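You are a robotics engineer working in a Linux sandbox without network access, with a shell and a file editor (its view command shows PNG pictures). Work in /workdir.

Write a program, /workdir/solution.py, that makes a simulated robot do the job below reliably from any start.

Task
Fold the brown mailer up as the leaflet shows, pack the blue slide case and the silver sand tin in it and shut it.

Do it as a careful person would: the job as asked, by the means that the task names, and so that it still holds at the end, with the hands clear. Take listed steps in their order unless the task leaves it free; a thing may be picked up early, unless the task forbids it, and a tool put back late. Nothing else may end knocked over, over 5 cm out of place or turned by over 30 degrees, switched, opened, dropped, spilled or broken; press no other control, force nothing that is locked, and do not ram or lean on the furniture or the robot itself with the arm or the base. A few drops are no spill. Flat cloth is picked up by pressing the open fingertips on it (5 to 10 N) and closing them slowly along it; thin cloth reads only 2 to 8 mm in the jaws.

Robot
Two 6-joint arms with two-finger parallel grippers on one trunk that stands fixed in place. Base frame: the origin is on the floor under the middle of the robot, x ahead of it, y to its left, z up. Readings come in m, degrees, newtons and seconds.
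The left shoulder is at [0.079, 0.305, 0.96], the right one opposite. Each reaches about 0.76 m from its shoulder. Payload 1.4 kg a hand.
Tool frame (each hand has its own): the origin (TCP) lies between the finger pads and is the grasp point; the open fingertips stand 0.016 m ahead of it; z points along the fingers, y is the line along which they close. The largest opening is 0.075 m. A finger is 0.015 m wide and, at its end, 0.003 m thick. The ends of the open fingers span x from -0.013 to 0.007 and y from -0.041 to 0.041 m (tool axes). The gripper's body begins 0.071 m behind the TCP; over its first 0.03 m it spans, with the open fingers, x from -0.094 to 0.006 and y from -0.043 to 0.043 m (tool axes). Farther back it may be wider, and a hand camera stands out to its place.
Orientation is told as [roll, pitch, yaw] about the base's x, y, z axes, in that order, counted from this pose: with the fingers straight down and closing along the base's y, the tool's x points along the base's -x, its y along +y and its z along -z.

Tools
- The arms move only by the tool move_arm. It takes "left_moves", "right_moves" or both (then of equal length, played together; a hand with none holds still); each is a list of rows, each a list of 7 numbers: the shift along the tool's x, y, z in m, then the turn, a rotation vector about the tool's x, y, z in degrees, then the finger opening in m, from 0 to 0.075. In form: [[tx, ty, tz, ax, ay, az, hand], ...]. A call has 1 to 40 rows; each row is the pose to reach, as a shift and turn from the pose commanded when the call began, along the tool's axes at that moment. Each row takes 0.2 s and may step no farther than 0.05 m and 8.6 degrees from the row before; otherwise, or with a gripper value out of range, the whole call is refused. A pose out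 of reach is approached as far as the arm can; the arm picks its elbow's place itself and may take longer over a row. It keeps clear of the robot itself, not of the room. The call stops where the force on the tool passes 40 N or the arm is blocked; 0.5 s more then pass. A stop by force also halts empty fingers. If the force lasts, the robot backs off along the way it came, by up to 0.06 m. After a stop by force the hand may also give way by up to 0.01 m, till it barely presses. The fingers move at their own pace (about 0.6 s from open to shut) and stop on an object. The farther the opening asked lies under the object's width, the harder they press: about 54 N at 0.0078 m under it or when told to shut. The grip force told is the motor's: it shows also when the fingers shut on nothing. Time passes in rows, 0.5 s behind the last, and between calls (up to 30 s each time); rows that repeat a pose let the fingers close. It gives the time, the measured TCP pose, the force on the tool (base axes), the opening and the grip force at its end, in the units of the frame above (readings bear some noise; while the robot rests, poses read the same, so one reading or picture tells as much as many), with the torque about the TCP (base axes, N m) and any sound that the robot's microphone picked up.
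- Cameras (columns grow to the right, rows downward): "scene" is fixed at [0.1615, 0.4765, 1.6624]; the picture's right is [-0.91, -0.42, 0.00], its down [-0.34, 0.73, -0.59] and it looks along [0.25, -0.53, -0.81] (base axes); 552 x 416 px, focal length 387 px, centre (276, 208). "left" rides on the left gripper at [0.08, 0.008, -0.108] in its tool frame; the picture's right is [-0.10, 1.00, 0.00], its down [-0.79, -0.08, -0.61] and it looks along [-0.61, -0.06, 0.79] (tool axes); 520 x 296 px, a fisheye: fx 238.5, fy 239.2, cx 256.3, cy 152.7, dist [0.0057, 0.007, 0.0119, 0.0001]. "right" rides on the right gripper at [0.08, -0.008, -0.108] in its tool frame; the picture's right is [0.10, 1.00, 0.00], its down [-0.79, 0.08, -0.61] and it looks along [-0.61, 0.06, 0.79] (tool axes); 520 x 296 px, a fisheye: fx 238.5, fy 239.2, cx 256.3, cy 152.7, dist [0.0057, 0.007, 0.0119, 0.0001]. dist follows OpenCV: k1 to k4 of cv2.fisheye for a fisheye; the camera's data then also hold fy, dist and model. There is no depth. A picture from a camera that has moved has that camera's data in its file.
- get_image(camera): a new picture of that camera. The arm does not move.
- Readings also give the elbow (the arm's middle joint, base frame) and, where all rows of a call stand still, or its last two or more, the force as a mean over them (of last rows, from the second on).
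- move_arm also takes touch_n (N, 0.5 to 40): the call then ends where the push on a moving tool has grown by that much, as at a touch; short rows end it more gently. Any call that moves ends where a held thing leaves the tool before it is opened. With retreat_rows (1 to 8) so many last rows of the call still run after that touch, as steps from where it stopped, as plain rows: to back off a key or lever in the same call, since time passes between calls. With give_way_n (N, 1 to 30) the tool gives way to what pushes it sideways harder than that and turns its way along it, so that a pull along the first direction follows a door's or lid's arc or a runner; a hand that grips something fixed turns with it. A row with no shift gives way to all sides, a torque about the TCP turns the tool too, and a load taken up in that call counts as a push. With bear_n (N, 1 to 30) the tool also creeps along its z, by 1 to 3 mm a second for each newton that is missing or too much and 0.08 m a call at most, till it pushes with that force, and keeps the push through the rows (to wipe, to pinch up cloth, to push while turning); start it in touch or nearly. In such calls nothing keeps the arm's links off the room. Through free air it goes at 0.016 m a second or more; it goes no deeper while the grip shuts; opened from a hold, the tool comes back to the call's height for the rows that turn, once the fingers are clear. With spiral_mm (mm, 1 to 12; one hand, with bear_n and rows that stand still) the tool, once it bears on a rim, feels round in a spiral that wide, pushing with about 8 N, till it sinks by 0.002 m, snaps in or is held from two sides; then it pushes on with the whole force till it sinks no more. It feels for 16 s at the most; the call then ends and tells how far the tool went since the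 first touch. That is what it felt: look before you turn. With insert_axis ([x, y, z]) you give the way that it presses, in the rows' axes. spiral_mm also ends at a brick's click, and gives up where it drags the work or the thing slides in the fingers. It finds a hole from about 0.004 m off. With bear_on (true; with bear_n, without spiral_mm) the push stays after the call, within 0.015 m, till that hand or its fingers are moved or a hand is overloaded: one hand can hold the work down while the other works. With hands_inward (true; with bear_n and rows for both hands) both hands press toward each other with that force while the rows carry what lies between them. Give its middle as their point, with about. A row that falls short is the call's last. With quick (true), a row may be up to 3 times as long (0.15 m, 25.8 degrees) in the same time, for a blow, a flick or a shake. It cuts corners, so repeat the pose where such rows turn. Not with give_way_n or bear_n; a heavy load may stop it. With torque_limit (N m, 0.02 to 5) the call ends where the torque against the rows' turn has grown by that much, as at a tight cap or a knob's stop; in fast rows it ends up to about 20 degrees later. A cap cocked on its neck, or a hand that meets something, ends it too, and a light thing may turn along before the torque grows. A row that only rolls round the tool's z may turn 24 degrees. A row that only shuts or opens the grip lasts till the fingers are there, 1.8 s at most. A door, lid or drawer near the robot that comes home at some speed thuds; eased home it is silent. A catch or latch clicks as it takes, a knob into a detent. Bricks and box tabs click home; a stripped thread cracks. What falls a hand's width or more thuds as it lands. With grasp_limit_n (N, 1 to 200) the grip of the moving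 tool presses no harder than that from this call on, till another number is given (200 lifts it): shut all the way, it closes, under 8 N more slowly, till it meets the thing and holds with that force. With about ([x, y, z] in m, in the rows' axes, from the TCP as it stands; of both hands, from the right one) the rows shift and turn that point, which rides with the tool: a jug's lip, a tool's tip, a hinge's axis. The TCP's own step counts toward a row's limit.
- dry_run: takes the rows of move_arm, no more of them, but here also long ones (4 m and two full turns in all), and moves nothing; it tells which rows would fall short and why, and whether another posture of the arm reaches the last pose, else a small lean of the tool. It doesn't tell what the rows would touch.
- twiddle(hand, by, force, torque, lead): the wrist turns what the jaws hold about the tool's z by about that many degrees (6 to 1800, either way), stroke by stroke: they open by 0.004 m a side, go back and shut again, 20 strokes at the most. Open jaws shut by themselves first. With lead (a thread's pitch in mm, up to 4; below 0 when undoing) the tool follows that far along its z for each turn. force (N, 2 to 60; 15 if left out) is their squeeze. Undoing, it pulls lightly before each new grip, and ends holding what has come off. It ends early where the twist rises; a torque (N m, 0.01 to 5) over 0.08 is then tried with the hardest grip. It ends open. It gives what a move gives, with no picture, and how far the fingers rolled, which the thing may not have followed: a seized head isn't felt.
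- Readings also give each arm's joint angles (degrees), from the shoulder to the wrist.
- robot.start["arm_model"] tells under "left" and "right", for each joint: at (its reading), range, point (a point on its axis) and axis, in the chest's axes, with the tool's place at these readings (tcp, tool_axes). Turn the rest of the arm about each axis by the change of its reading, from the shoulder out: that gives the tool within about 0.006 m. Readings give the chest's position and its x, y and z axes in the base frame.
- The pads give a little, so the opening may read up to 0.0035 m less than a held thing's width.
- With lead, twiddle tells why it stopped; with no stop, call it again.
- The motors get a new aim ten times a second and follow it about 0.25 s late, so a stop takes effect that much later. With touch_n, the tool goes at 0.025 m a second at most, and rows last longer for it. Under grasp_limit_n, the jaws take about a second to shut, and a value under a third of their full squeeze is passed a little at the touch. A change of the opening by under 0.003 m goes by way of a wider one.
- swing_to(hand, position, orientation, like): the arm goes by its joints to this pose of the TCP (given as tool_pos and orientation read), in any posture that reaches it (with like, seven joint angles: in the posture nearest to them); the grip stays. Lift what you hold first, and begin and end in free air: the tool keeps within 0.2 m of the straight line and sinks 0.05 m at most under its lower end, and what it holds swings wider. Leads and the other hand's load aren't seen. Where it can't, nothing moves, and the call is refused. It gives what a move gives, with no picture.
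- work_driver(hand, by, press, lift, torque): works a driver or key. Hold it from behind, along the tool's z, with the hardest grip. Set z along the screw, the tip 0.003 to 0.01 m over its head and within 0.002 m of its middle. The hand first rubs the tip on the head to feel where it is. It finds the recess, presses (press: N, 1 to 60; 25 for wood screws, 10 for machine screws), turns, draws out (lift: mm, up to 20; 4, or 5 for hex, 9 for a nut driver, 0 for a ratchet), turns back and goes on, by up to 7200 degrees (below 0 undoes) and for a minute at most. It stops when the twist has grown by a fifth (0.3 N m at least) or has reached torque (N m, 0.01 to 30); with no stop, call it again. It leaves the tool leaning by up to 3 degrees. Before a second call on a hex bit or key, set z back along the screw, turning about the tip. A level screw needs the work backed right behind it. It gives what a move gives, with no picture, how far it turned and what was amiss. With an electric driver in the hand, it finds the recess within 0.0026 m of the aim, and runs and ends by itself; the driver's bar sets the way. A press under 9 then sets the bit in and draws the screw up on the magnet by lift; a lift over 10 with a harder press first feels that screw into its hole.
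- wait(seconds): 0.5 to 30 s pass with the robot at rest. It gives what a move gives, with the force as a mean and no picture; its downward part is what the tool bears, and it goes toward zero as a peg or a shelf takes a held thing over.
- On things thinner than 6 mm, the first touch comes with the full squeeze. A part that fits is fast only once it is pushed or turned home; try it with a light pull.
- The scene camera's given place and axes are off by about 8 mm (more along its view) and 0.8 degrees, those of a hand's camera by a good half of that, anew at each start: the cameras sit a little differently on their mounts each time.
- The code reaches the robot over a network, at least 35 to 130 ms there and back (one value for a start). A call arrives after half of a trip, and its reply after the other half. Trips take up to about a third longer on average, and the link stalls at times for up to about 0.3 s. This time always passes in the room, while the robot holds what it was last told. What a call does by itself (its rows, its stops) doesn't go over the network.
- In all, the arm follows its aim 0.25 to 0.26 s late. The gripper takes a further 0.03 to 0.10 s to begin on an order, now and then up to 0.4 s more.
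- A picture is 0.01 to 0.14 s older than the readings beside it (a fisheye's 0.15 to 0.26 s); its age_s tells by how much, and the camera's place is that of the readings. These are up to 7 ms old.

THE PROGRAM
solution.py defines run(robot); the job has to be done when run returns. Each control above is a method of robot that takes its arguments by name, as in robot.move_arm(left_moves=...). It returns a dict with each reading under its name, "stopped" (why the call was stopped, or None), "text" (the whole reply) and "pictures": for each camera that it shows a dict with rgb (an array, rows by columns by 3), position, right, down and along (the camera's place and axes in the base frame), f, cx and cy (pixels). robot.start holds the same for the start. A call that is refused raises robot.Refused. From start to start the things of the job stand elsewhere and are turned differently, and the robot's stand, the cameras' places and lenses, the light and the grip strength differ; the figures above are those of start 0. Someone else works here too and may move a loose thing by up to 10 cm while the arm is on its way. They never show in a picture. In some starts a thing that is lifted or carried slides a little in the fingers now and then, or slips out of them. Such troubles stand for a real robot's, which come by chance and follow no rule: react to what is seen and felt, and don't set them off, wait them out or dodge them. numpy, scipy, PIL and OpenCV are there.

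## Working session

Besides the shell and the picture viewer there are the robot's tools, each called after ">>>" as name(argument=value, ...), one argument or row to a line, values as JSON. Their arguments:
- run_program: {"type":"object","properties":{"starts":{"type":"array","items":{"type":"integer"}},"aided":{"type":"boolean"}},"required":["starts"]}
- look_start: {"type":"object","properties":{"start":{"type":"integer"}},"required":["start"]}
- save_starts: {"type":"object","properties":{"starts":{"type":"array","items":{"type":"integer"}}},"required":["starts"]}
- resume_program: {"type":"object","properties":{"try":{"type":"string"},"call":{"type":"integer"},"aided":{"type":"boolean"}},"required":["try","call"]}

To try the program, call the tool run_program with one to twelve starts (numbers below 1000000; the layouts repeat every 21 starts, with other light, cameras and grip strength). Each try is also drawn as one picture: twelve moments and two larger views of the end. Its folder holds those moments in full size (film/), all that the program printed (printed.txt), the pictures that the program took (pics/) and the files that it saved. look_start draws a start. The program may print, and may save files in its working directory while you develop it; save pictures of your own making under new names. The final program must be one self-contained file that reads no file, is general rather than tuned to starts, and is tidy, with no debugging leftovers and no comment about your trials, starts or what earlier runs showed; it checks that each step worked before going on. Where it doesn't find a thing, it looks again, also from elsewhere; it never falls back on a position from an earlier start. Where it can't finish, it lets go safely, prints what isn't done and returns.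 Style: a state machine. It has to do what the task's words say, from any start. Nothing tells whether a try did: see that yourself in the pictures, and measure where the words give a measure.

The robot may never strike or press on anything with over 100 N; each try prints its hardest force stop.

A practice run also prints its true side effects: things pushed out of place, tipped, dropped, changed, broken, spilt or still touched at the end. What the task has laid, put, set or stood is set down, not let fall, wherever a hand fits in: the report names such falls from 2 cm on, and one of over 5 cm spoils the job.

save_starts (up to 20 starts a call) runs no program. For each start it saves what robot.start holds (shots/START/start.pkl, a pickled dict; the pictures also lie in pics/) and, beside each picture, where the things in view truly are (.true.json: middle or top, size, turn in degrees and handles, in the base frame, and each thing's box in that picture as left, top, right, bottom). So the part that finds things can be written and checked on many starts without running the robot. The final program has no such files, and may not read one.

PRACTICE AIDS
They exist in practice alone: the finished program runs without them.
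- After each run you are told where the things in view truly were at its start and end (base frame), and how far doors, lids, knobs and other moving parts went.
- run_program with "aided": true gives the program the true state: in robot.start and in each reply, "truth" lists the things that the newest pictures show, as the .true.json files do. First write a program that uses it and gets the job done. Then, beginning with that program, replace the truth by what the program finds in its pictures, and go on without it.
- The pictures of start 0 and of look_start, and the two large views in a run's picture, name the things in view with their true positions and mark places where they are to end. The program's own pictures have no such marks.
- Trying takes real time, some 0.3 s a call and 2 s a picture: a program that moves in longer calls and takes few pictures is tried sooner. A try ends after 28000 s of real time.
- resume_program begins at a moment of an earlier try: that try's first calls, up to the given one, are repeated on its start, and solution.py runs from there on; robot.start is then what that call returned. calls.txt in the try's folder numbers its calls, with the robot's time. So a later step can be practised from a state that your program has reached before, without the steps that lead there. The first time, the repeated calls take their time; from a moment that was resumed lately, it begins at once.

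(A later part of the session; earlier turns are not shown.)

>>> run_program(
  starts=[20,76,77,79,80,81,82,84,89,92,94,99],
)

```text
start 20: the program ran to its end; ended at 809 s after 368 calls; force stops 0; side effects: none; picture: runs/066_start20/film.png
truly, at the start (base frame, m): brown mailer middle [0.443, -0.086, 0.741], turned 93.0 degrees; blue slide case middle [0.449, 0.274, 0.749], turned -15.0 degrees; brown mailer inside top [0.439, -0.086, 0.743], turned 93.0 degrees; silver sand tin middle [0.467, -0.371, 0.749], turned 103.0 degrees; brown mailer left lid wing middle [0.278, -0.195, 0.741], turned to 0.0 degrees (shut 90.0, open 0.0); brown mailer lid middle [0.273, -0.095, 0.741], turned to -0.0 degrees (shut 90.0, open 0.0); brown mailer left back ear middle [0.364, -0.199, 0.741], turned to 0.0 degrees (shut 90.0, open 0.0); brown mailer back wall middle [0.357, -0.09, 0.741], turned to -0.0 degrees (shut 90.0, open 0.0); brown mailer tuck flap middle [0.193, -0.099, 0.741], turned to -0.0 degrees (shut 90.0, open 0.0); brown mailer left outer wall middle [0.449, -0.206, 0.741], turned to -0.0 degrees (shut 90.0, open 0.0); brown mailer right lid wing middle [0.268, 0.005, 0.741], turned to 0.0 degrees (shut 90.0, open 0.0); brown mailer left wall top middle [0.451, -0.241, 0.741], turned to 0.0 degrees (shut 90.0, open 0.0); brown mailer right back ear middle [0.353, 0.018, 0.741], turned to 0.0 degrees (shut 90.0, open 0.0); brown mailer left inner wall middle [0.453, -0.275, 0.741], turned to 0.0 degrees (shut 90.0, open 0.0); brown mailer left front ear middle [0.532, -0.19, 0.741], turned to -0.0 degrees (shut 90.0, open 0.0); brown mailer right outer wall middle [0.436, 0.034, 0.741], turned to -0.0 degrees (shut 90.0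, open 0.0)
truly, at the end (base frame, m): brown mailer middle [0.404, -0.01, 0.741], turned -91.0 degrees; brown mailer right wall top middle [0.402, -0.095, 0.805], turned to 90.3 degrees (shut 90.0, open 0.0); brown mailer right outer wall middle [0.402, -0.099, 0.773], turned to 89.6 degrees (shut 90.0, open 0.0); brown mailer right inner wall middle [0.402, -0.091, 0.774], turned to 89.1 degrees (shut 90.0, open 0.0); brown mailer left wall top middle [0.406, 0.075, 0.805], turned to 87.2 degrees (shut 90.0, open 0.0); brown mailer left outer wall middle [0.406, 0.078, 0.773], turned to 89.6 degrees (shut 90.0, open 0.0); brown mailer left inner wall middle [0.406, 0.071, 0.774], turned to 92.2 degrees (shut 90.0, open 0.0); brown mailer lid middle [0.404, -0.01, 0.803], turned to 90.8 degrees (shut 90.0, open 0.0); brown mailer front wall middle [0.349, -0.009, 0.773], turned to 89.2 degrees (shut 90.0, open 0.0)
truly, parts that move: brown mailer left lid wing turns from 90 (shut) to 0 (open) degrees: 0 at the start, -7.3 to 169.3 on the way, 92.7 at the end; brown mailer lid turns from 90 (shut) to 0 (open) degrees: -0 at the start, -9.5 to 90.9 on the way, 90.8 at the end; brown mailer left back ear turns from 90 (shut) to 0 (open) degrees: 0 at the start, -3.5 to 143.9 on the way, 89.5 at the end; brown mailer back wall turns from 90 (shut) to 0 (open) degrees: -0 at the start, -0.1 to 137.1 on the way, 91.2 at the end; brown mailer tuck flap turns from 90 (shut) to 0 (open) degrees: -0 at the start, -0 to 120.8 on the way, 88.8 at the end; brown mailer left outer wall turns from 90 (shut) to 0 (open) degrees: -0 at the start, -3.3 to 90.4 on the way, 89.6 at the end; brown mailer right lid wing turns from 90 (shut) to 0 (open) degrees: 0 at the start, 0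 to 171.6 on the way, 94.2 at the end; brown mailer left wall top turns from 90 (shut) to 0 (open) degrees: 0 at the start, -0.2 to 91.7 on the way, 87.2 at the end
The mailer is folded up, packed and shut.

start 76: the program ran to its end; ended at 767 s after 353 calls; force stops 0; side effects: none; picture: runs/066_start76/film.png
truly, at the start (base frame, m): brown mailer middle [0.376, -0.113, 0.741], turned -78.0 degrees; blue slide case middle [0.445, 0.155, 0.749], turned -163.0 degrees; brown mailer inside top [0.38, -0.112, 0.743], turned -78.0 degrees; silver sand tin middle [0.474, -0.366, 0.749], turned 21.0 degrees; brown mailer right inner wall middle [0.416, -0.298, 0.741], turned to 0.0 degrees (shut 90.0, open 0.0); brown mailer right front ear middle [0.317, -0.237, 0.741], turned to -0.0 degrees (shut 90.0, open 0.0); brown mailer right wall top middle [0.409, -0.265, 0.741], turned to 0.0 degrees (shut 90.0, open 0.0); brown mailer left inner wall middle [0.335, 0.071, 0.741], turned to 0.0 degrees (shut 90.0, open 0.0); brown mailer right outer wall middle [0.401, -0.23, 0.741], turned to -0.0 degrees (shut 90.0, open 0.0); brown mailer left wall top middle [0.343, 0.038, 0.741], turned to 0.0 degrees (shut 90.0, open 0.0)
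truly, at the end (base frame, m): brown mailer middle [0.388, -0.016, 0.741], turned -92.0 degrees; brown mailer right wall top middle [0.385, -0.101, 0.804], turned to 91.0 degrees (shut 90.0, open 0.0); brown mailer right outer wall middle [0.385, -0.104, 0.773], turned to 89.6 degrees (shut 90.0, open 0.0); brown mailer right inner wall middle [0.385, -0.097, 0.773], turned to 88.3 degrees (shut 90.0, open 0.0); brown mailer left wall top middle [0.39, 0.069, 0.805], turned to 89.5 degrees (shut 90.0, open 0.0); brown mailer left outer wall middle [0.39, 0.073, 0.773], turned to 89.6 degrees (shut 90.0, open 0.0); brown mailer left inner wall middle [0.39, 0.066, 0.774], turned to 89.9 degrees (shut 90.0, open 0.0); brown mailer lid middle [0.389, -0.016, 0.802], turned to 92.1 degrees (shut 90.0, open 0.0); brown mailer front wall middle [0.333, -0.014, 0.773], turned to 89.1 degrees (shut 90.0, open 0.0); brown mailer tuck flap middle [0.337, -0.014, 0.772], turned to 87.4 degrees (shut 90.0, open 0.0); brown mailer back wall middle [0.441, -0.017, 0.773], turned to 90.3 degrees (shut 90.0, open 0.0)
truly, parts that move: brown mailer right inner wall turns from 90 (shut) to 0 (open) degrees: 0 at the start, 0 to 111.2 on the way, 88.3 at the end; brown mailer right front ear turns from 90 (shut) to 0 (open) degrees: -0 at the start, -32.8 to 158.8 on the way, 89.5 at the end; brown mailer right wall top turns from 90 (shut) to 0 (open) degrees: 0 at the start, -0.3 to 99.2 on the way, 91 at the end; brown mailer left inner wall turns from 90 (shut) to 0 (open) degrees: 0 at the start, 0 to 111.4 on the way, 89.9 at the end; brown mailer right outer wall turns from 90 (shut) to 0 (open) degrees: -0 at the start, -0.1 to 90.4 on the way, 89.6 at the end; brown mailer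 left wall top turns from 90 (shut) to 0 (open) degrees: 0 at the start, -0.3 to 92.1 on the way, 89.5 at the end; brown mailer right back ear turns from 90 (shut) to 0 (open) degrees: 0 at the start, -3.5 to 153.5 on the way, 89.5 at the end; brown mailer front wall turns from 90 (shut) to 0 (open) degrees: 0 at the start, 0 to 149.6 on the way, 89.1 at the end
The mailer is folded up, packed and shut.

start 77: the program ran to its end; ended at 799 s after 364 calls; force stops 0; side effects: none; picture: runs/066_start77/film.png
truly, at the start (base frame, m): brown mailer middle [0.417, -0.004, 0.741], turned -84.0 degrees; blue slide case middle [0.497, 0.274, 0.749], turned 174.0 degrees; brown mailer inside top [0.421, -0.004, 0.743], turned -84.0 degrees; silver sand tin middle [0.624, -0.222, 0.749], turned -44.0 degrees; brown mailer right inner wall middle [0.437, -0.192, 0.741], turned to 0.0 degrees (shut 90.0, open 0.0); brown mailer left inner wall middle [0.397, 0.184, 0.741], turned to 0.0 degrees (shut 90.0, open 0.0); brown mailer right wall top middle [0.434, -0.158, 0.741], turned to 0.0 degrees (shut 90.0, open 0.0); brown mailer right front ear middle [0.345, -0.122, 0.741], turned to -0.0 degrees (shut 90.0, open 0.0); brown mailer left wall top middle [0.4, 0.15, 0.741], turned to 0.0 degrees (shut 90.0, open 0.0); brown mailer right outer wall middle [0.43, -0.124, 0.741], turned to -0.0 degrees (shut 90.0, open 0.0)
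truly, at the end (base frame, m): brown mailer middle [0.41, -0.004, 0.741], turned -92.0 degrees; brown mailer right wall top middle [0.407, -0.089, 0.805], turned to 88.8 degrees (shut 90.0, open 0.0); brown mailer left wall top middle [0.413, 0.081, 0.805], turned to 85.4 degrees (shut 90.0, open 0.0); brown mailer right outer wall middle [0.407, -0.093, 0.773], turned to 89.6 degrees (shut 90.0, open 0.0); brown mailer right inner wall middle [0.407, -0.085, 0.774], turned to 90.5 degrees (shut 90.0, open 0.0); brown mailer left outer wall middle [0.413, 0.084, 0.773], turned to 89.6 degrees (shut 90.0, open 0.0); brown mailer right lid wing middle [0.408, -0.079, 0.779], turned to 94.5 degrees (shut 90.0, open 0.0); brown mailer left inner wall middle [0.412, 0.077, 0.774], turned to 93.9 degrees (shut 90.0, open 0.0); brown mailer lid middle [0.41, -0.004, 0.802], turned to 91.3 degrees (shut 90.0, open 0.0); brown mailer front wall middle [0.355, -0.002, 0.773], turned to 89.2 degrees (shut 90.0, open 0.0)
truly, parts that move: brown mailer right inner wall turns from 90 (shut) to 0 (open) degrees: 0 at the start, 0 to 106.5 on the way, 90.5 at the end; brown mailer left inner wall turns from 90 (shut) to 0 (open) degrees: 0 at the start, 0 to 110.5 on the way, 93.9 at the end; brown mailer right wall top turns from 90 (shut) to 0 (open) degrees: 0 at the start, -0.3 to 99.1 on the way, 88.8 at the end; brown mailer right front ear turns from 90 (shut) to 0 (open) degrees: -0 at the start, -33.1 to 157.9 on the way, 89.5 at the end; brown mailer left wall top turns from 90 (shut) to 0 (open) degrees: 0 at the start, -0.2 to 91.4 on the way, 85.4 at the end; brown mailer right outer wall turns from 90 (shut) to 0 (open) degrees: -0 at the start, -0.1 to 90.4 on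 the way, 89.6 at the end; brown mailer left outer wall turns from 90 (shut) to 0 (open) degrees: -0 at the start, -3 to 90.4 on the way, 89.6 at the end; brown mailer left front ear turns from 90 (shut) to 0 (open) degrees: -0 at the start, -33.1 to 156.2 on the way, 89.5 at the end
The mailer is folded up, packed and shut.

start 79: the program ran to its end; ended at 751 s after 337 calls; force stops 0; side effects: none; picture: runs/066_start79/film.png
truly, at the start (base frame, m): brown mailer middle [0.475, 0.058, 0.741], turned 19.0 degrees; blue slide case middle [0.449, 0.419, 0.749], turned -145.0 degrees; brown mailer inside top [0.474, 0.062, 0.743], turned 19.0 degrees; silver sand tin middle [0.429, -0.179, 0.749], turned -52.0 degrees; brown mailer left lid wing middle [0.326, 0.187, 0.741], turned to 0.0 degrees (shut 90.0, open 0.0); brown mailer lid middle [0.421, 0.219, 0.741], turned to -0.0 degrees (shut 90.0, open 0.0); brown mailer left back ear middle [0.345, 0.103, 0.741], turned to 0.0 degrees (shut 90.0, open 0.0); brown mailer tuck flap middle [0.395, 0.295, 0.741], turned to -0.0 degrees (shut 90.0, open 0.0); brown mailer back wall middle [0.448, 0.139, 0.741], turned to -0.0 degrees (shut 90.0, open 0.0); brown mailer right lid wing middle [0.516, 0.251, 0.741], turned to 0.0 degrees (shut 90.0, open 0.0); brown mailer left outer wall middle [0.362, 0.02, 0.741], turned to -0.0 degrees (shut 90.0, open 0.0); brown mailer left wall top middle [0.329, 0.008, 0.741], turned to -0.0 degrees (shut 90.0, open 0.0); brown mailer left inner wall middle [0.296, -0.003, 0.741], turned to -0.0 degrees (shut 90.0, open 0.0); brown mailer right back ear middle [0.551, 0.173, 0.741], turned to 0.0 degrees (shut 90.0, open 0.0); brown mailer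 left front ear middle [0.399, -0.056, 0.741], turned to -0.0 degrees (shut 90.0, open 0.0); brown mailer right outer wall middle [0.589, 0.097, 0.741], turned to -0.0 degrees (shut 90.0, open 0.0)
truly, at the end (base frame, m): brown mailer middle [0.39, -0.008, 0.741], turned -89.0 degrees; brown mailer right wall top middle [0.392, -0.093, 0.804], turned to 91.5 degrees (shut 90.0, open 0.0); brown mailer right outer wall middle [0.392, -0.096, 0.773], turned to 89.6 degrees (shut 90.0, open 0.0); brown mailer left wall top middle [0.387, 0.078, 0.805], turned to 90.1 degrees (shut 90.0, open 0.0); brown mailer right inner wall middle [0.392, -0.089, 0.773], turned to 87.8 degrees (shut 90.0, open 0.0); brown mailer left outer wall middle [0.387, 0.081, 0.773], turned to 89.6 degrees (shut 90.0, open 0.0); brown mailer left inner wall middle [0.388, 0.074, 0.774], turned to 89.2 degrees (shut 90.0, open 0.0); brown mailer lid middle [0.39, -0.008, 0.802], turned to 91.4 degrees (shut 90.0, open 0.0); brown mailer front wall middle [0.335, -0.009, 0.773], turned to 89.2 degrees (shut 90.0, open 0.0)
truly, parts that move: brown mailer left lid wing turns from 90 (shut) to 0 (open) degrees: 0 at the start, -2.9 to 168 on the way, 92.1 at the end; brown mailer lid turns from 90 (shut) to 0 (open) degrees: -0 at the start, -6.4 to 91.4 on the way, 91.4 at the end; brown mailer left back ear turns from 90 (shut) to 0 (open) degrees: 0 at the start, -4.5 to 131 on the way, 89.5 at the end; brown mailer tuck flap turns from 90 (shut) to 0 (open) degrees: -0 at the start, -0 to 123.9 on the way, 88.2 at the end; brown mailer back wall turns from 90 (shut) to 0 (open) degrees: -0 at the start, -0.1 to 137.8 on the way, 91.1 at the end; brown mailer right lid wing turns from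 90 (shut) to 0 (open) degrees: 0 at the start, 0 to 172 on the way, 95.1 at the end; brown mailer left outer wall turns from 90 (shut) to 0 (open) degrees: -0 at the start, -3.7 to 90.4 on the way, 89.6 at the end; brown mailer left wall top turns from 90 (shut) to 0 (open) degrees: -0 at the start, -0.2 to 93 on the way, 90.1 at the end
The mailer is folded up, packed and shut.

start 80: the program ran to its end; ended at 798 s after 381 calls; force stops 0; side effects: none; picture: runs/066_start80/film.png
truly, at the start (base frame, m): brown mailer middle [0.326, -0.114, 0.741], turned -89.0 degrees; blue slide case middle [0.473, 0.083, 0.749], turned -24.0 degrees; brown mailer inside top [0.33, -0.114, 0.743], turned -89.0 degrees; silver sand tin middle [0.275, -0.431, 0.749], turned 175.0 degrees; brown mailer right inner wall middle [0.33, -0.303, 0.741], turned to 0.0 degrees (shut 90.0, open 0.0); brown mailer right wall top middle [0.33, -0.269, 0.741], turned to 0.0 degrees (shut 90.0, open 0.0); brown mailer right outer wall middle [0.329, -0.234, 0.741], turned to -0.0 degrees (shut 90.0, open 0.0); brown mailer right back ear middle [0.413, -0.221, 0.741], turned to 0.0 degrees (shut 90.0, open 0.0); brown mailer right front ear middle [0.245, -0.224, 0.741], turned to -0.0 degrees (shut 90.0, open 0.0); brown mailer right lid wing middle [0.498, -0.21, 0.741], turned to 0.0 degrees (shut 90.0, open 0.0); brown mailer back wall middle [0.412, -0.112, 0.741], turned to -0.0 degrees (shut 90.0, open 0.0); brown mailer front wall middle [0.241, -0.116, 0.741], turned to 0.0 degrees (shut 90.0, open 0.0); brown mailer left inner wall middle [0.322, 0.075, 0.741], turned to 0.0 degrees (shut 90.0, open 0.0); brown mailer lid middle [0.496, -0.11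, 0.741], turned to -0.0 degrees (shut 90.0, open 0.0); brown mailer left wall top middle [0.323, 0.041, 0.741], turned to 0.0 degrees (shut 90.0, open 0.0); brown mailer tuck flap middle [0.576, -0.108, 0.741], turned to -0.0 degrees (shut 90.0, open 0.0)
truly, at the end (base frame, m): brown mailer middle [0.391, -0.003, 0.741], turned -90.0 degrees; brown mailer right wall top middle [0.391, -0.088, 0.805], turned to 90.0 degrees (shut 90.0, open 0.0); brown mailer left wall top middle [0.391, 0.083, 0.805], turned to 82.7 degrees (shut 90.0, open 0.0); brown mailer right outer wall middle [0.391, -0.091, 0.773], turned to 89.6 degrees (shut 90.0, open 0.0); brown mailer right inner wall middle [0.391, -0.084, 0.774], turned to 89.3 degrees (shut 90.0, open 0.0); brown mailer left outer wall middle [0.391, 0.086, 0.773], turned to 89.6 degrees (shut 90.0, open 0.0); brown mailer left inner wall middle [0.391, 0.079, 0.774], turned to 96.6 degrees (shut 90.0, open 0.0); brown mailer left lid wing middle [0.392, 0.073, 0.779], turned to 92.6 degrees (shut 90.0, open 0.0); brown mailer lid middle [0.392, -0.003, 0.802], turned to 91.4 degrees (shut 90.0, open 0.0); brown mailer front wall middle [0.337, -0.002, 0.773], turned to 89.2 degrees (shut 90.0, open 0.0)
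truly, parts that move: brown mailer right inner wall turns from 90 (shut) to 0 (open) degrees: 0 at the start, 0 to 111.3 on the way, 89.3 at the end; brown mailer right wall top turns from 90 (shut) to 0 (open) degrees: 0 at the start, -0.4 to 99 on the way, 90 at the end; brown mailer right outer wall turns from 90 (shut) to 0 (open) degrees: -0 at the start, -0 to 90.4 on the way, 89.6 at the end; brown mailer right back ear turns from 90 (shut) to 0 (open) degrees: 0 at the start, -3.6 to 156.7 on the way, 89.5 at the end; brown mailer right front ear turns from 90 (shut) to 0 (open) degrees: -0 at the start, -57.2 to 159 on the way, 89.5 at the end; brown mailer right lid wing turns from 90 (shut) to 0 (open) degrees: 0 at the start, 0 to 172 on the way, 94.5 at the end; brown mailer back wall turns from 90 (shut) to 0 (open) degrees: -0 at the start, -0.1 to 137.1 on the way, 91.1 at the end; brown mailer front wall turns from 90 (shut) to 0 (open) degrees: 0 at the start, 0 to 156.1 on the way, 89.2 at the end
The mailer is folded up, packed and shut.

start 81: the program ran to its end; ended at 780 s after 361 calls; force stops 0; side effects: none; picture: runs/066_start81/film.png
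truly, at the start (base frame, m): brown mailer middle [0.365, -0.127, 0.741], turned -127.0 degrees; blue slide case middle [0.459, 0.169, 0.749], turned -173.0 degrees; brown mailer inside top [0.369, -0.129, 0.743], turned -127.0 degrees; silver sand tin middle [0.381, -0.357, 0.749], turned -48.0 degrees; brown mailer right outer wall middle [0.293, -0.222, 0.741], turned to -0.0 degrees (shut 90.0, open 0.0); brown mailer right wall top middle [0.272, -0.25, 0.741], turned to 0.0 degrees (shut 90.0, open 0.0); brown mailer right back ear middle [0.367, -0.264, 0.741], turned to 0.0 degrees (shut 90.0, open 0.0); brown mailer right inner wall middle [0.252, -0.278, 0.741], turned to 0.0 degrees (shut 90.0, open 0.0); brown mailer right front ear middle [0.233, -0.163, 0.741], turned to -0.0 degrees (shut 90.0, open 0.0); brown mailer back wall middle [0.434, -0.178, 0.741], turned to -0.0 degrees (shut 90.0, open 0.0); brown mailer right lid wing middle [0.441, -0.309, 0.741], turned to 0.0 degrees (shut 90.0, open 0.0); brown mailer front wall middle [0.297, -0.075, 0.741], turned to 0.0 degrees (shut 90.0, open 0.0); brown mailer lid middle [0.501, -0.228, 0.741], turned to -0.0 degrees (shut 90.0, open 0.0); brown mailer left back ear middle [0.498, -0.09, 0.741], turned to 0.0 degrees (shut 90.0, open 0.0); brown mailer left outer wall middle [0.438, -0.031, 0.741], turned to -0.0 degrees (shut 90.0, open 0.0); brown mailer tuck flap middle [0.565, -0.277, 0.741], turned to -0.0 degrees (shut 90.0, open 0.0)
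truly, at the end (base frame, m): brown mailer middle [0.404, 0.009, 0.741], turned -90.0 degrees; brown mailer left wall top middle [0.404, 0.094, 0.805], turned to 85.2 degrees (shut 90.0, open 0.0); brown mailer left outer wall middle [0.404, 0.098, 0.773], turned to 89.6 degrees (shut 90.0, open 0.0); brown mailer left inner wall middle [0.404, 0.091, 0.774], turned to 94.2 degrees (shut 90.0, open 0.0); brown mailer left lid wing middle [0.404, 0.085, 0.781], turned to 92.5 degrees (shut 90.0, open 0.0); brown mailer right wall top middle [0.404, -0.076, 0.805], turned to 87.7 degrees (shut 90.0, open 0.0); brown mailer right front ear middle [0.371, -0.076, 0.773], turned to 89.4 degrees (shut 90.0, open 0.0); brown mailer right outer wall middle [0.404, -0.079, 0.773], turned to 89.6 degrees (shut 90.0, open 0.0); brown mailer right inner wall middle [0.404, -0.072, 0.774], turned to 91.6 degrees (shut 90.0, open 0.0); brown mailer right lid wing middle [0.404, -0.066, 0.781], turned to 94.7 degrees (shut 90.0, open 0.0); brown mailer tuck flap middle [0.352, 0.009, 0.776], turned to 90.3 degrees (shut 90.0, open 0.0); brown mailer lid middle [0.404, 0.009, 0.804], turned to 89.1 degrees (shut 90.0, open 0.0); brown mailer front wall middle [0.348, 0.009, 0.773], turned to 86.3 degrees (shut 90.0, open 0.0)
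truly, parts that move: brown mailer right outer wall turns from 90 (shut) to 0 (open) degrees: -0 at the start, -0 to 90.4 on the way, 89.6 at the end; brown mailer right wall top turns from 90 (shut) to 0 (open) degrees: 0 at the start, -0.1 to 98.5 on the way, 87.7 at the end; brown mailer right back ear turns from 90 (shut) to 0 (open) degrees: 0 at the start, -3.6 to 156.3 on the way, 89.5 at the end; brown mailer right inner wall turns from 90 (shut) to 0 (open) degrees: 0 at the start, 0 to 111.9 on the way, 91.6 at the end; brown mailer right front ear turns from 90 (shut) to 0 (open) degrees: -0 at the start, -39.1 to 158.1 on the way, 89.4 at the end; brown mailer back wall turns from 90 (shut) to 0 (open) degrees: -0 at the start, -0.1 to 137.1 on the way, 91.2 at the end; brown mailer right lid wing turns from 90 (shut) to 0 (open) degrees: 0 at the start, -0.1 to 172 on the way, 94.7 at the end; brown mailer front wall turns from 90 (shut) to 0 (open) degrees: 0 at the start, 0 to 151.1 on the way, 86.3 at the end
The mailer is folded up, packed and shut.

start 82: the program ran to its end; ended at 754 s after 353 calls; force stops 0; side effects: none; picture: runs/066_start82/film.png
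truly, at the start (base frame, m): brown mailer middle [0.312, 0.047, 0.741], turned -58.0 degrees; blue slide case middle [0.512, 0.353, 0.749], turned 113.0 degrees; brown mailer inside top [0.315, 0.049, 0.743], turned -58.0 degrees; silver sand tin middle [0.43, -0.261, 0.749], turned 84.0 degrees; brown mailer right front ear middle [0.298, -0.09, 0.741], turned to -0.0 degrees (shut 90.0, open 0.0); brown mailer right wall top middle [0.394, -0.084, 0.741], turned to 0.0 degrees (shut 90.0, open 0.0); brown mailer right outer wall middle [0.375, -0.055, 0.741], turned to -0.0 degrees (shut 90.0, open 0.0); brown mailer right inner wall middle [0.412, -0.113, 0.741], turned to 0.0 degrees (shut 90.0, open 0.0); brown mailer front wall middle [0.24, 0.002, 0.741], turned to 0.0 degrees (shut 90.0, open 0.0); brown mailer right back ear middle [0.441, -0.001, 0.741], turned to 0.0 degrees (shut 90.0, open 0.0); brown mailer back wall middle [0.384, 0.092, 0.741], turned to -0.0 degrees (shut 90.0, open 0.0); brown mailer left front ear middle [0.183, 0.095, 0.741], turned to -0.0 degrees (shut 90.0, open 0.0); brown mailer right lid wing middle [0.509, 0.052, 0.741], turned to 0.0 degrees (shut 90.0, open 0.0); brown mailer left outer wall middle [0.248, 0.149, 0.741], turned to -0.0 degrees (shut 90.0, open 0.0); brown mailer left inner wall middle [0.211, 0.207, 0.741], turned to 0.0 degrees (shut 90.0, open 0.0); brown mailer lid middle [0.455, 0.137, 0.741], turned to -0.0 degrees (shut 90.0, open 0.0)
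truly, at the end (base frame, m): brown mailer middle [0.398, -0.001, 0.741], turned -87.0 degrees; brown mailer right wall top middle [0.403, -0.086, 0.805], turned to 85.3 degrees (shut 90.0, open 0.0); brown mailer right outer wall middle [0.403, -0.089, 0.773], turned to 89.6 degrees (shut 90.0, open 0.0); brown mailer left wall top middle [0.394, 0.084, 0.805], turned to 85.5 degrees (shut 90.0, open 0.0); brown mailer right lid wing middle [0.407, -0.076, 0.784], turned to 92.9 degrees (shut 90.0, open 0.0); brown mailer left outer wall middle [0.394, 0.087, 0.773], turned to 89.6 degrees (shut 90.0, open 0.0); brown mailer left inner wall middle [0.394, 0.08, 0.774], turned to 93.8 degrees (shut 90.0, open 0.0); brown mailer left lid wing middle [0.399, 0.075, 0.784], turned to 93.2 degrees (shut 90.0, open 0.0); brown mailer tuck flap middle [0.35, -0.004, 0.781], turned to 87.5 degrees (shut 90.0, open 0.0); brown mailer front wall middle [0.344, -0.004, 0.773], turned to 90.0 degrees (shut 90.0, open 0.0); brown mailer lid middle [0.404, -0.001, 0.807], turned to 91.5 degrees (shut 90.0, open 0.0)
truly, parts that move: brown mailer right front ear turns from 90 (shut) to 0 (open) degrees: -0 at the start, -48.1 to 158.5 on the way, 89.5 at the end; brown mailer right wall top turns from 90 (shut) to 0 (open) degrees: 0 at the start, 0 to 99 on the way, 85.3 at the end; brown mailer right outer wall turns from 90 (shut) to 0 (open) degrees: -0 at the start, -0 to 90.4 on the way, 89.6 at the end; brown mailer right inner wall turns from 90 (shut) to 0 (open) degrees: 0 at the start, 0 to 112.1 on the way, 94 at the end; brown mailer front wall turns from 90 (shut) to 0 (open) degrees: 0 at the start, 0 to 153.5 on the way, 90 at the end; brown mailer right back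 ear turns from 90 (shut) to 0 (open) degrees: 0 at the start, -4.9 to 155.7 on the way, 89.4 at the end; brown mailer back wall turns from 90 (shut) to 0 (open) degrees: -0 at the start, -0.1 to 138 on the way, 85.9 at the end; brown mailer left front ear turns from 90 (shut) to 0 (open) degrees: -0 at the start, -48.1 to 156.5 on the way, 90 at the end
The mailer is folded up, packed and shut.

start 84: the program ran to its end; ended at 799 s after 363 calls; force stops 1, the hardest at 40 N; side effects: none; picture: runs/066_start84/film.png
truly, at the start (base frame, m): brown mailer middle [0.432, -0.198, 0.741], turned -131.0 degrees; blue slide case middle [0.522, 0.141, 0.749], turned 14.0 degrees; brown mailer inside top [0.435, -0.2, 0.743], turned -131.0 degrees; silver sand tin middle [0.467, -0.516, 0.749], turned -34.0 degrees; brown mailer right inner wall middle [0.307, -0.34, 0.741], turned to 0.0 degrees (shut 90.0, open 0.0); brown mailer right wall top middle [0.33, -0.314, 0.741], turned to 0.0 degrees (shut 90.0, open 0.0); brown mailer right back ear middle [0.423, -0.335, 0.741], turned to 0.0 degrees (shut 90.0, open 0.0); brown mailer right outer wall middle [0.353, -0.288, 0.741], turned to -0.0 degrees (shut 90.0, open 0.0); brown mailer right lid wing middle [0.493, -0.385, 0.741], turned to 0.0 degrees (shut 90.0, open 0.0)
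truly, at the end (base frame, m): brown mailer middle [0.388, -0.005, 0.741], turned -90.0 degrees; brown mailer right wall top middle [0.388, -0.09, 0.804], turned to 91.8 degrees (shut 90.0, open 0.0); brown mailer left wall top middle [0.388, 0.08, 0.805], turned to 89.1 degrees (shut 90.0, open 0.0); brown mailer right outer wall middle [0.388, -0.094, 0.773], turned to 89.6 degrees (shut 90.0, open 0.0); brown mailer left outer wall middle [0.388, 0.083, 0.773], turned to 89.6 degrees (shut 90.0, open 0.0); brown mailer right inner wall middle [0.388, -0.086, 0.773], turned to 87.5 degrees (shut 90.0, open 0.0); brown mailer right lid wing middle [0.391, -0.081, 0.779], turned to 93.2 degrees (shut 90.0, open 0.0); brown mailer left inner wall middle [0.388, 0.076, 0.774], turned to 90.2 degrees (shut 90.0, open 0.0); brown mailer lid middle [0.391, -0.005, 0.802], turned to 93.8 degrees (shut 90.0, open 0.0); brown mailer front wall middle [0.334, -0.005, 0.773], turned to 90.3 degrees (shut 90.0, open 0.0); brown mailer tuck flap middle [0.338, -0.005, 0.772], turned to 85.6 degrees (shut 90.0, open 0.0)
truly, parts that move: brown mailer right inner wall turns from 90 (shut) to 0 (open) degrees: 0 at the start, 0 to 110.6 on the way, 87.5 at the end; brown mailer right wall top turns from 90 (shut) to 0 (open) degrees: 0 at the start, 0 to 98.9 on the way, 91.8 at the end; brown mailer right back ear turns from 90 (shut) to 0 (open) degrees: 0 at the start, -4.6 to 159.4 on the way, 89.5 at the end; brown mailer right outer wall turns from 90 (shut) to 0 (open) degrees: -0 at the start, -0 to 90.4 on the way, 89.6 at the end; brown mailer right lid wing turns from 90 (shut) to 0 (open) degrees: 0 at the start, 0 to 170.7 on the way, 93.2 at the end; brown mailer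 right front ear turns from 90 (shut) to 0 (open) degrees: -0 at the start, -27.9 to 157.6 on the way, 89.5 at the end; brown mailer back wall turns from 90 (shut) to 0 (open) degrees: -0 at the start, -0 to 137.8 on the way, 88.7 at the end; brown mailer lid turns from 90 (shut) to 0 (open) degrees: -0 at the start, -8.9 to 93.8 on the way, 93.8 at the end
pack: the robot stopped: stopped in row 3 (left hand): the force on the tool passed its limit at 40 N (the readings are from after the stop); the commanded pose is now the measured one
The mailer is folded up, packed and shut.

start 89: the program ran to its end; ended at 752 s after 354 calls; force stops 0; side effects: none; picture: runs/066_start89/film.png
truly, at the start (base frame, m): brown mailer middle [0.413, -0.179, 0.741], turned -22.0 degrees; blue slide case middle [0.596, 0.203, 0.749], turned -37.0 degrees; brown mailer inside top [0.415, -0.175, 0.743], turned -22.0 degrees; silver sand tin middle [0.311, -0.363, 0.749], turned -120.0 degrees; brown mailer front wall middle [0.382, -0.258, 0.741], turned to 0.0 degrees (shut 90.0, open 0.0); brown mailer left front ear middle [0.281, -0.217, 0.741], turned to -0.0 degrees (shut 90.0, open 0.0); brown mailer left outer wall middle [0.302, -0.134, 0.741], turned to -0.0 degrees (shut 90.0, open 0.0); brown mailer right front ear middle [0.483, -0.297, 0.741], turned to -0.0 degrees (shut 90.0, open 0.0); brown mailer left wall top middle [0.27, -0.121, 0.741], turned to -0.0 degrees (shut 90.0, open 0.0); brown mailer left inner wall middle [0.238, -0.109, 0.741], turned to -0.0 degrees (shut 90.0, open 0.0); brown mailer right outer wall middle [0.525, -0.223, 0.741], turned to -0.0 degrees (shut 90.0, open 0.0); brown mailer left back ear middle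 [0.344, -0.06, 0.741], turned to 0.0 degrees (shut 90.0, open 0.0); brown mailer back wall middle [0.445, -0.099, 0.741], turned to -0.0 degrees (shut 90.0, open 0.0); brown mailer right wall top middle [0.557, -0.236, 0.741], turned to 0.0 degrees (shut 90.0, open 0.0); brown mailer right back ear middle [0.546, -0.141, 0.741], turned to 0.0 degrees (shut 90.0, open 0.0); brown mailer right inner wall middle [0.589, -0.249, 0.741], turned to 0.0 degrees (shut 90.0, open 0.0)
truly, at the end (base frame, m): brown mailer middle [0.398, 0.001, 0.741], turned -91.0 degrees; brown mailer right wall top middle [0.396, -0.085, 0.805], turned to 87.9 degrees (shut 90.0, open 0.0); brown mailer left wall top middle [0.4, 0.086, 0.805], turned to 86.8 degrees (shut 90.0, open 0.0); brown mailer right outer wall middle [0.396, -0.088, 0.773], turned to 89.6 degrees (shut 90.0, open 0.0); brown mailer left outer wall middle [0.4, 0.089, 0.773], turned to 89.6 degrees (shut 90.0, open 0.0); brown mailer right inner wall middle [0.396, -0.081, 0.774], turned to 91.5 degrees (shut 90.0, open 0.0); brown mailer left inner wall middle [0.4, 0.082, 0.774], turned to 92.5 degrees (shut 90.0, open 0.0); brown mailer right lid wing middle [0.399, -0.075, 0.782], turned to 94.4 degrees (shut 90.0, open 0.0); brown mailer left lid wing middle [0.402, 0.077, 0.782], turned to 91.0 degrees (shut 90.0, open 0.0); brown mailer tuck flap middle [0.348, 0.002, 0.778], turned to 88.8 degrees (shut 90.0, open 0.0); brown mailer lid middle [0.401, 0.001, 0.805], turned to 90.5 degrees (shut 90.0, open 0.0)
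truly, parts that move: brown mailer front wall turns from 90 (shut) to 0 (open) degrees: 0 at the start, 0 to 153.8 on the way, 89.6 at the end; brown mailer left front ear turns from 90 (shut) to 0 (open) degrees: -0 at the start, -49.3 to 159.8 on the way, 89.5 at the end; brown mailer left outer wall turns from 90 (shut) to 0 (open) degrees: -0 at the start, -2.6 to 90.4 on the way, 89.6 at the end; brown mailer right front ear turns from 90 (shut) to 0 (open) degrees: -0 at the start, -49.3 to 158.9 on the way, 89.5 at the end; brown mailer left wall top turns from 90 (shut) to 0 (open) degrees: -0 at the start, -0.1 to 90.3 on the way, 86.8 at the end; brown mailer left inner wall turns from 90 (shut) to 0 (open) degrees: -0 at the start, -0 to 110.3 on the way, 92.5 at the end; brown mailer right outer wall turns from 90 (shut) to 0 (open) degrees: -0 at the start, -0.1 to 90.4 on the way, 89.6 at the end; brown mailer left back ear turns from 90 (shut) to 0 (open) degrees: 0 at the start, -3.5 to 144.7 on the way, 89.5 at the end
The mailer is folded up, packed and shut.

start 92: the program ran to its end; ended at 830 s after 394 calls; force stops 0; side effects: none; picture: runs/066_start92/film.png
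truly, at the start (base frame, m): brown mailer middle [0.459, 0.057, 0.741], turned -83.0 degrees; blue slide case middle [0.689, 0.284, 0.749], turned 109.0 degrees; brown mailer inside top [0.463, 0.058, 0.743], turned -83.0 degrees; silver sand tin middle [0.735, -0.081, 0.749], turned 153.0 degrees; brown mailer left front ear middle [0.363, 0.156, 0.741], turned to -0.0 degrees (shut 90.0, open 0.0); brown mailer left inner wall middle [0.437, 0.245, 0.741], turned to 0.0 degrees (shut 90.0, open 0.0); brown mailer left wall top middle [0.441, 0.211, 0.741], turned to 0.0 degrees (shut 90.0, open 0.0); brown mailer left outer wall middle [0.445, 0.176, 0.741], turned to -0.0 degrees (shut 90.0, open 0.0); brown mailer front wall middle [0.374, 0.048, 0.741], turned to 0.0 degrees (shut 90.0, open 0.0); brown mailer left back ear middle [0.53, 0.175, 0.741], turned to 0.0 degrees (shut 90.0, open 0.0); brown mailer back wall middle [0.544, 0.067, 0.741], turned to -0.0 degrees (shut 90.0, open 0.0); brown mailer right front ear middle [0.388, -0.06, 0.741], turned to -0.0 degrees (shut 90.0, open 0.0); brown mailer left lid wing middle [0.616, 0.176, 0.741], turned to 0.0 degrees (shut 90.0, open 0.0); brown mailer right outer wall middle [0.473, -0.062, 0.741], turned to -0.0 degrees (shut 90.0, open 0.0); brown mailer lid middle [0.627, 0.077, 0.741], turned to -0.0 degrees (shut 90.0, open 0.0); brown mailer right back ear middle [0.555, -0.041, 0.741], turned to 0.0 degrees (shut 90.0, open 0.0)
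truly, at the end (base frame, m): brown mailer middle [0.415, 0.006, 0.741], turned -92.0 degrees; brown mailer left wall top middle [0.418, 0.092, 0.805], turned to 86.0 degrees (shut 90.0, open 0.0); brown mailer right wall top middle [0.411, -0.079, 0.805], turned to 88.9 degrees (shut 90.0, open 0.0); brown mailer left outer wall middle [0.418, 0.095, 0.773], turned to 89.6 degrees (shut 90.0, open 0.0); brown mailer right outer wall middle [0.411, -0.082, 0.773], turned to 89.6 degrees (shut 90.0, open 0.0); brown mailer left inner wall middle [0.418, 0.088, 0.774], turned to 93.3 degrees (shut 90.0, open 0.0); brown mailer right inner wall middle [0.411, -0.075, 0.774], turned to 90.5 degrees (shut 90.0, open 0.0); brown mailer front wall middle [0.36, 0.009, 0.773], turned to 89.2 degrees (shut 90.0, open 0.0)
truly, parts that move: brown mailer left front ear turns from 90 (shut) to 0 (open) degrees: -0 at the start, -36.7 to 156.6 on the way, 89.5 at the end; brown mailer left inner wall turns from 90 (shut) to 0 (open) degrees: 0 at the start, 0 to 111.2 on the way, 93.3 at the end; brown mailer left wall top turns from 90 (shut) to 0 (open) degrees: 0 at the start, -0.2 to 91 on the way, 86 at the end; brown mailer left outer wall turns from 90 (shut) to 0 (open) degrees: -0 at the start, -0.6 to 90.4 on the way, 89.6 at the end; brown mailer front wall turns from 90 (shut) to 0 (open) degrees: 0 at the start, 0 to 150.5 on the way, 89.2 at the end; brown mailer left back ear turns from 90 (shut) to 0 (open) degrees: 0 at the start, -3.7 to 143.2 on the way, 89.7 at the end; brown mailer back wall turns from 90 (shut) to 0 (open) degrees: -0 at the start, -0.1 to 137.2 on the way, 91.1 at the end; brown mailer right front ear turns from 90 (shut) to 0 (open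) degrees: -0 at the start, -36.7 to 156.9 on the way, 89.5 at the end
The mailer is folded up, packed and shut.

start 94: the program ran to its end; ended at 775 s after 356 calls; force stops 0; side effects: none; picture: runs/066_start94/film.png
truly, at the start (base frame, m): brown mailer middle [0.354, -0.154, 0.741], turned -75.0 degrees; blue slide case middle [0.545, 0.114, 0.749], turned -104.0 degrees; brown mailer inside top [0.358, -0.153, 0.743], turned -75.0 degrees; silver sand tin middle [0.569, -0.321, 0.749], turned -105.0 degrees; brown mailer right front ear middle [0.302, -0.281, 0.741], turned to -0.0 degrees (shut 90.0, open 0.0); brown mailer right inner wall middle [0.404, -0.336, 0.741], turned to 0.0 degrees (shut 90.0, open 0.0); brown mailer right wall top middle [0.395, -0.303, 0.741], turned to 0.0 degrees (shut 90.0, open 0.0); brown mailer right outer wall middle [0.386, -0.27, 0.741], turned to -0.0 degrees (shut 90.0, open 0.0); brown mailer left inner wall middle [0.304, 0.028, 0.741], turned to 0.0 degrees (shut 90.0, open 0.0); brown mailer front wall middle [0.272, -0.177, 0.741], turned to 0.0 degrees (shut 90.0, open 0.0)
truly, at the end (base frame, m): brown mailer middle [0.402, -0.013, 0.741], turned -91.0 degrees; brown mailer right wall top middle [0.401, -0.098, 0.805], turned to 89.0 degrees (shut 90.0, open 0.0); brown mailer right outer wall middle [0.401, -0.101, 0.773], turned to 89.6 degrees (shut 90.0, open 0.0); brown mailer right inner wall middle [0.401, -0.094, 0.774], turned to 90.4 degrees (shut 90.0, open 0.0); brown mailer right lid wing middle [0.402, -0.088, 0.779], turned to 94.9 degrees (shut 90.0, open 0.0); brown mailer left wall top middle [0.404, 0.072, 0.805], turned to 85.9 degrees (shut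 90.0, open 0.0); brown mailer left outer wall middle [0.404, 0.076, 0.773], turned to 89.6 degrees (shut 90.0, open 0.0); brown mailer left inner wall middle [0.404, 0.068, 0.774], turned to 93.4 degrees (shut 90.0, open 0.0); brown mailer lid middle [0.403, -0.013, 0.802], turned to 91.3 degrees (shut 90.0, open 0.0); brown mailer front wall middle [0.348, -0.012, 0.773], turned to 89.1 degrees (shut 90.0, open 0.0)
truly, parts that move: brown mailer right front ear turns from 90 (shut) to 0 (open) degrees: -0 at the start, -47.1 to 157.2 on the way, 89.5 at the end; brown mailer right inner wall turns from 90 (shut) to 0 (open) degrees: 0 at the start, 0 to 110.5 on the way, 90.4 at the end; brown mailer right wall top turns from 90 (shut) to 0 (open) degrees: 0 at the start, -0.3 to 99 on the way, 89 at the end; brown mailer right outer wall turns from 90 (shut) to 0 (open) degrees: -0 at the start, -0 to 90.4 on the way, 89.6 at the end; brown mailer left inner wall turns from 90 (shut) to 0 (open) degrees: 0 at the start, 0 to 110.2 on the way, 93.4 at the end; brown mailer front wall turns from 90 (shut) to 0 (open) degrees: 0 at the start, 0 to 153.2 on the way, 89.1 at the end; brown mailer right back ear turns from 90 (shut) to 0 (open) degrees: 0 at the start, -4 to 155.4 on the way, 89.5 at the end; brown mailer back wall turns from 90 (shut) to 0 (open) degrees: -0 at the start, -0 to 137.5 on the way, 91.2 at the end
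The mailer is folded up, packed and shut.

start 99: the program ran to its end; ended at 1293 s after 536 calls; force stops 0; side effects: none; picture: runs/066_start99/film.png
truly, at the start (base frame, m): brown mailer middle [0.476, -0.042, 0.741], turned -110.0 degrees; blue slide case middle [0.642, 0.194, 0.749], turned -19.0 degrees; brown mailer inside top [0.48, -0.043, 0.743], turned -110.0 degrees; silver sand tin middle [0.537, -0.364, 0.749], turned -145.0 degrees; brown mailer right inner wall middle [0.411, -0.219, 0.741], turned to 0.0 degrees (shut 90.0, open 0.0); brown mailer right wall top middle [0.423, -0.187, 0.741], turned to 0.0 degrees (shut 90.0, open 0.0)
truly, at the end (base frame, m): brown mailer middle [0.416, -0.008, 0.741], turned -89.0 degrees; blue slide case middle [0.42, 0.018, 0.752], turned 0.0 degrees; brown mailer inside top [0.42, -0.008, 0.743], turned -89.0 degrees; silver sand tin middle [0.422, -0.041, 0.752], turned -134.0 degrees; brown mailer right wall top middle [0.417, -0.094, 0.805], turned to 88.8 degrees (shut 90.0, open 0.0); brown mailer right front ear middle [0.387, -0.094, 0.772], turned to 89.5 degrees (shut 90.0, open 0.0); brown mailer left wall top middle [0.414, 0.077, 0.805], turned to 86.1 degrees (shut 90.0, open 0.0); brown mailer right lid wing middle [0.449, -0.083, 0.856], turned to 94.4 degrees (shut 90.0, open 0.0); brown mailer right outer wall middle [0.417, -0.097, 0.773], turned to 89.5 degrees (shut 90.0, open 0.0); brown mailer left lid wing middle [0.447, 0.068, 0.856], turned to 91.6 degrees (shut 90.0, open 0.0); brown mailer right inner wall middle [0.417, -0.09, 0.774], turned to 90.5 degrees (shut 90.0, open 0.0); brown mailer left outer wall middle [0.414, 0.08, 0.773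], turned to 89.5 degrees (shut 90.0, open 0.0); brown mailer left inner wall middle [0.414, 0.073, 0.774], turned to 93.2 degrees (shut 90.0, open 0.0); brown mailer right back ear middle [0.449, -0.093, 0.773], turned to 89.4 degrees (shut 90.0, open 0.0); brown mailer left back ear middle [0.446, 0.077, 0.773], turned to 89.4 degrees (shut 90.0, open 0.0); brown mailer tuck flap middle [0.447, -0.008, 0.927], turned to 48.5 degrees (shut 90.0, open 0.0)
truly, parts that move: brown mailer right inner wall turns from 90 (shut) to 0 (open) degrees: 0 at the start, 0 to 111.6 on the way, 90.5 at the end; brown mailer right wall top turns from 90 (shut) to 0 (open) degrees: 0 at the start, 0 to 98 on the way, 88.8 at the end; brown mailer right outer wall turns from 90 (shut) to 0 (open) degrees: -0 at the start, -1.1 to 90.4 on the way, 89.5 at the end; brown mailer right front ear turns from 90 (shut) to 0 (open) degrees: -0 at the start, -41.2 to 157.4 on the way, 89.5 at the end; brown mailer right back ear turns from 90 (shut) to 0 (open) degrees: 0 at the start, -3.7 to 155.2 on the way, 89.4 at the end; brown mailer right lid wing turns from 90 (shut) to 0 (open) degrees: 0 at the start, 0 to 172 on the way, 94.4 at the end; brown mailer left front ear turns from 90 (shut) to 0 (open) degrees: -0 at the start, -41.2 to 158.2 on the way, 89.5 at the end; brown mailer left inner wall turns from 90 (shut) to 0 (open) degrees: 0 at the start, 0 to 105.6 on the way, 93.2 at the end
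Not done: the lid is not shut.
```

```bash
cd /workdir; cp solution.py dev/final_066.py; ls runs/066_start99 runs/066_start99/film; ls runs/066_start99/pics/*.png | wc -l; ls runs/066_start99/pics/*.png | tail -45 | xargs -n1 basename | tr '\n' ' '; echo; awk 'NR>300' runs/066_start99/calls.txt | grep -v move_arm | awk '{printf "%s:%s:%s ",$1,$2,substr($4,1,4)}'
```

```text
runs/066_start99:
calls.txt
film
film.png
pics
printed.txt
solution.py

runs/066_start99/film:
00_0s.png
01_28s.png
02_70s.png
03_153s.png
04_214s.png
05_300s.png
06_425s.png
07_591s.png
08_775s.png
09_967s.png
10_1134s.png
11_1293s.png
109
300_right.png 305_left.png 307_left.png 320_left.png 325_left.png 327_right.png 340_right.png 341_left.png 344_right.png 346_left.png 359_left.png 360_right.png 362_left.png 369_right.png 376_right.png 383_left.png 389_right.png 408_left.png 412_right.png 417_left.png 422_right.png 433_left.png 437_right.png 441_left.png 446_right.png 454_right.png 461_left.png 466_right.png 485_left.png 489_right.png 494_left.png 498_right.png 508_left.png 513_right.png 517_left.png 522_right.png 541_left.png 545_right.png 549_left.png 554_right.png 565_left.png 569_right.png 573_left.png 579_right.png 586_right.png 
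301:662.0:get_ 303:666.3:get_ 316:686.2:get_ 317:687.1:get_ 319:693.1:get_ 325:700.3:get_ 332:714.9:get_ 335:723.3:swin 337:730.2:swin 339:735.8:get_ 344:744.9:get_ 354:773.1:wait 358:783.5:swin 360:787.9:swin 362:792.9:get_ 364:798.6:swin 366:803.5:get_ 368:809.2:swin 370:819.6:get_ 375:831.6:get_ 381:851.8:swin 383:860.3:swin 385:865.9:get_ 387:872.0:swin 389:878.0:get_ 391:884.5:swin 393:895.1:get_ 398:904.4:get_ 405:919.5:get_ 408:928.1:swin 410:933.2:swin 412:938.8:get_ 417:948.3:get_ 427:975.8:wait 431:985.9:swin 433:990.2:swin 435:995.2:get_ 437:1000.9:swin 439:1005.9:get_ 441:1011.5:swin 443:1022.0:get_ 447:1033.5:get_ 453:1052.9:swin 455:1061.4:swin 457:1066.2:get_ 459:1071.6:swin 461:1076.8:get_ 463:1082.5:swin 465:1093.5:get_ 470:1102.5:get_ 480:1130.2:wait 484:1140.4:swin 486:1144.7:swin 488:1149.7:get_ 490:1155.3:swin 492:1160.7:get_ 494:1166.8:swin 496:1177.7:get_ 501:1189.6:get_ 507:1210.0:swin 509:1218.5:swin 511:1224.2:get_ 513:1230.5:swin 515:1236.6:get_ 517:1243.1:swin 519:1255.2:get_ 524:1265.1:get_ 531:1279.7:get_ 534:1288.3:swin 536:1293.4:swin 
```

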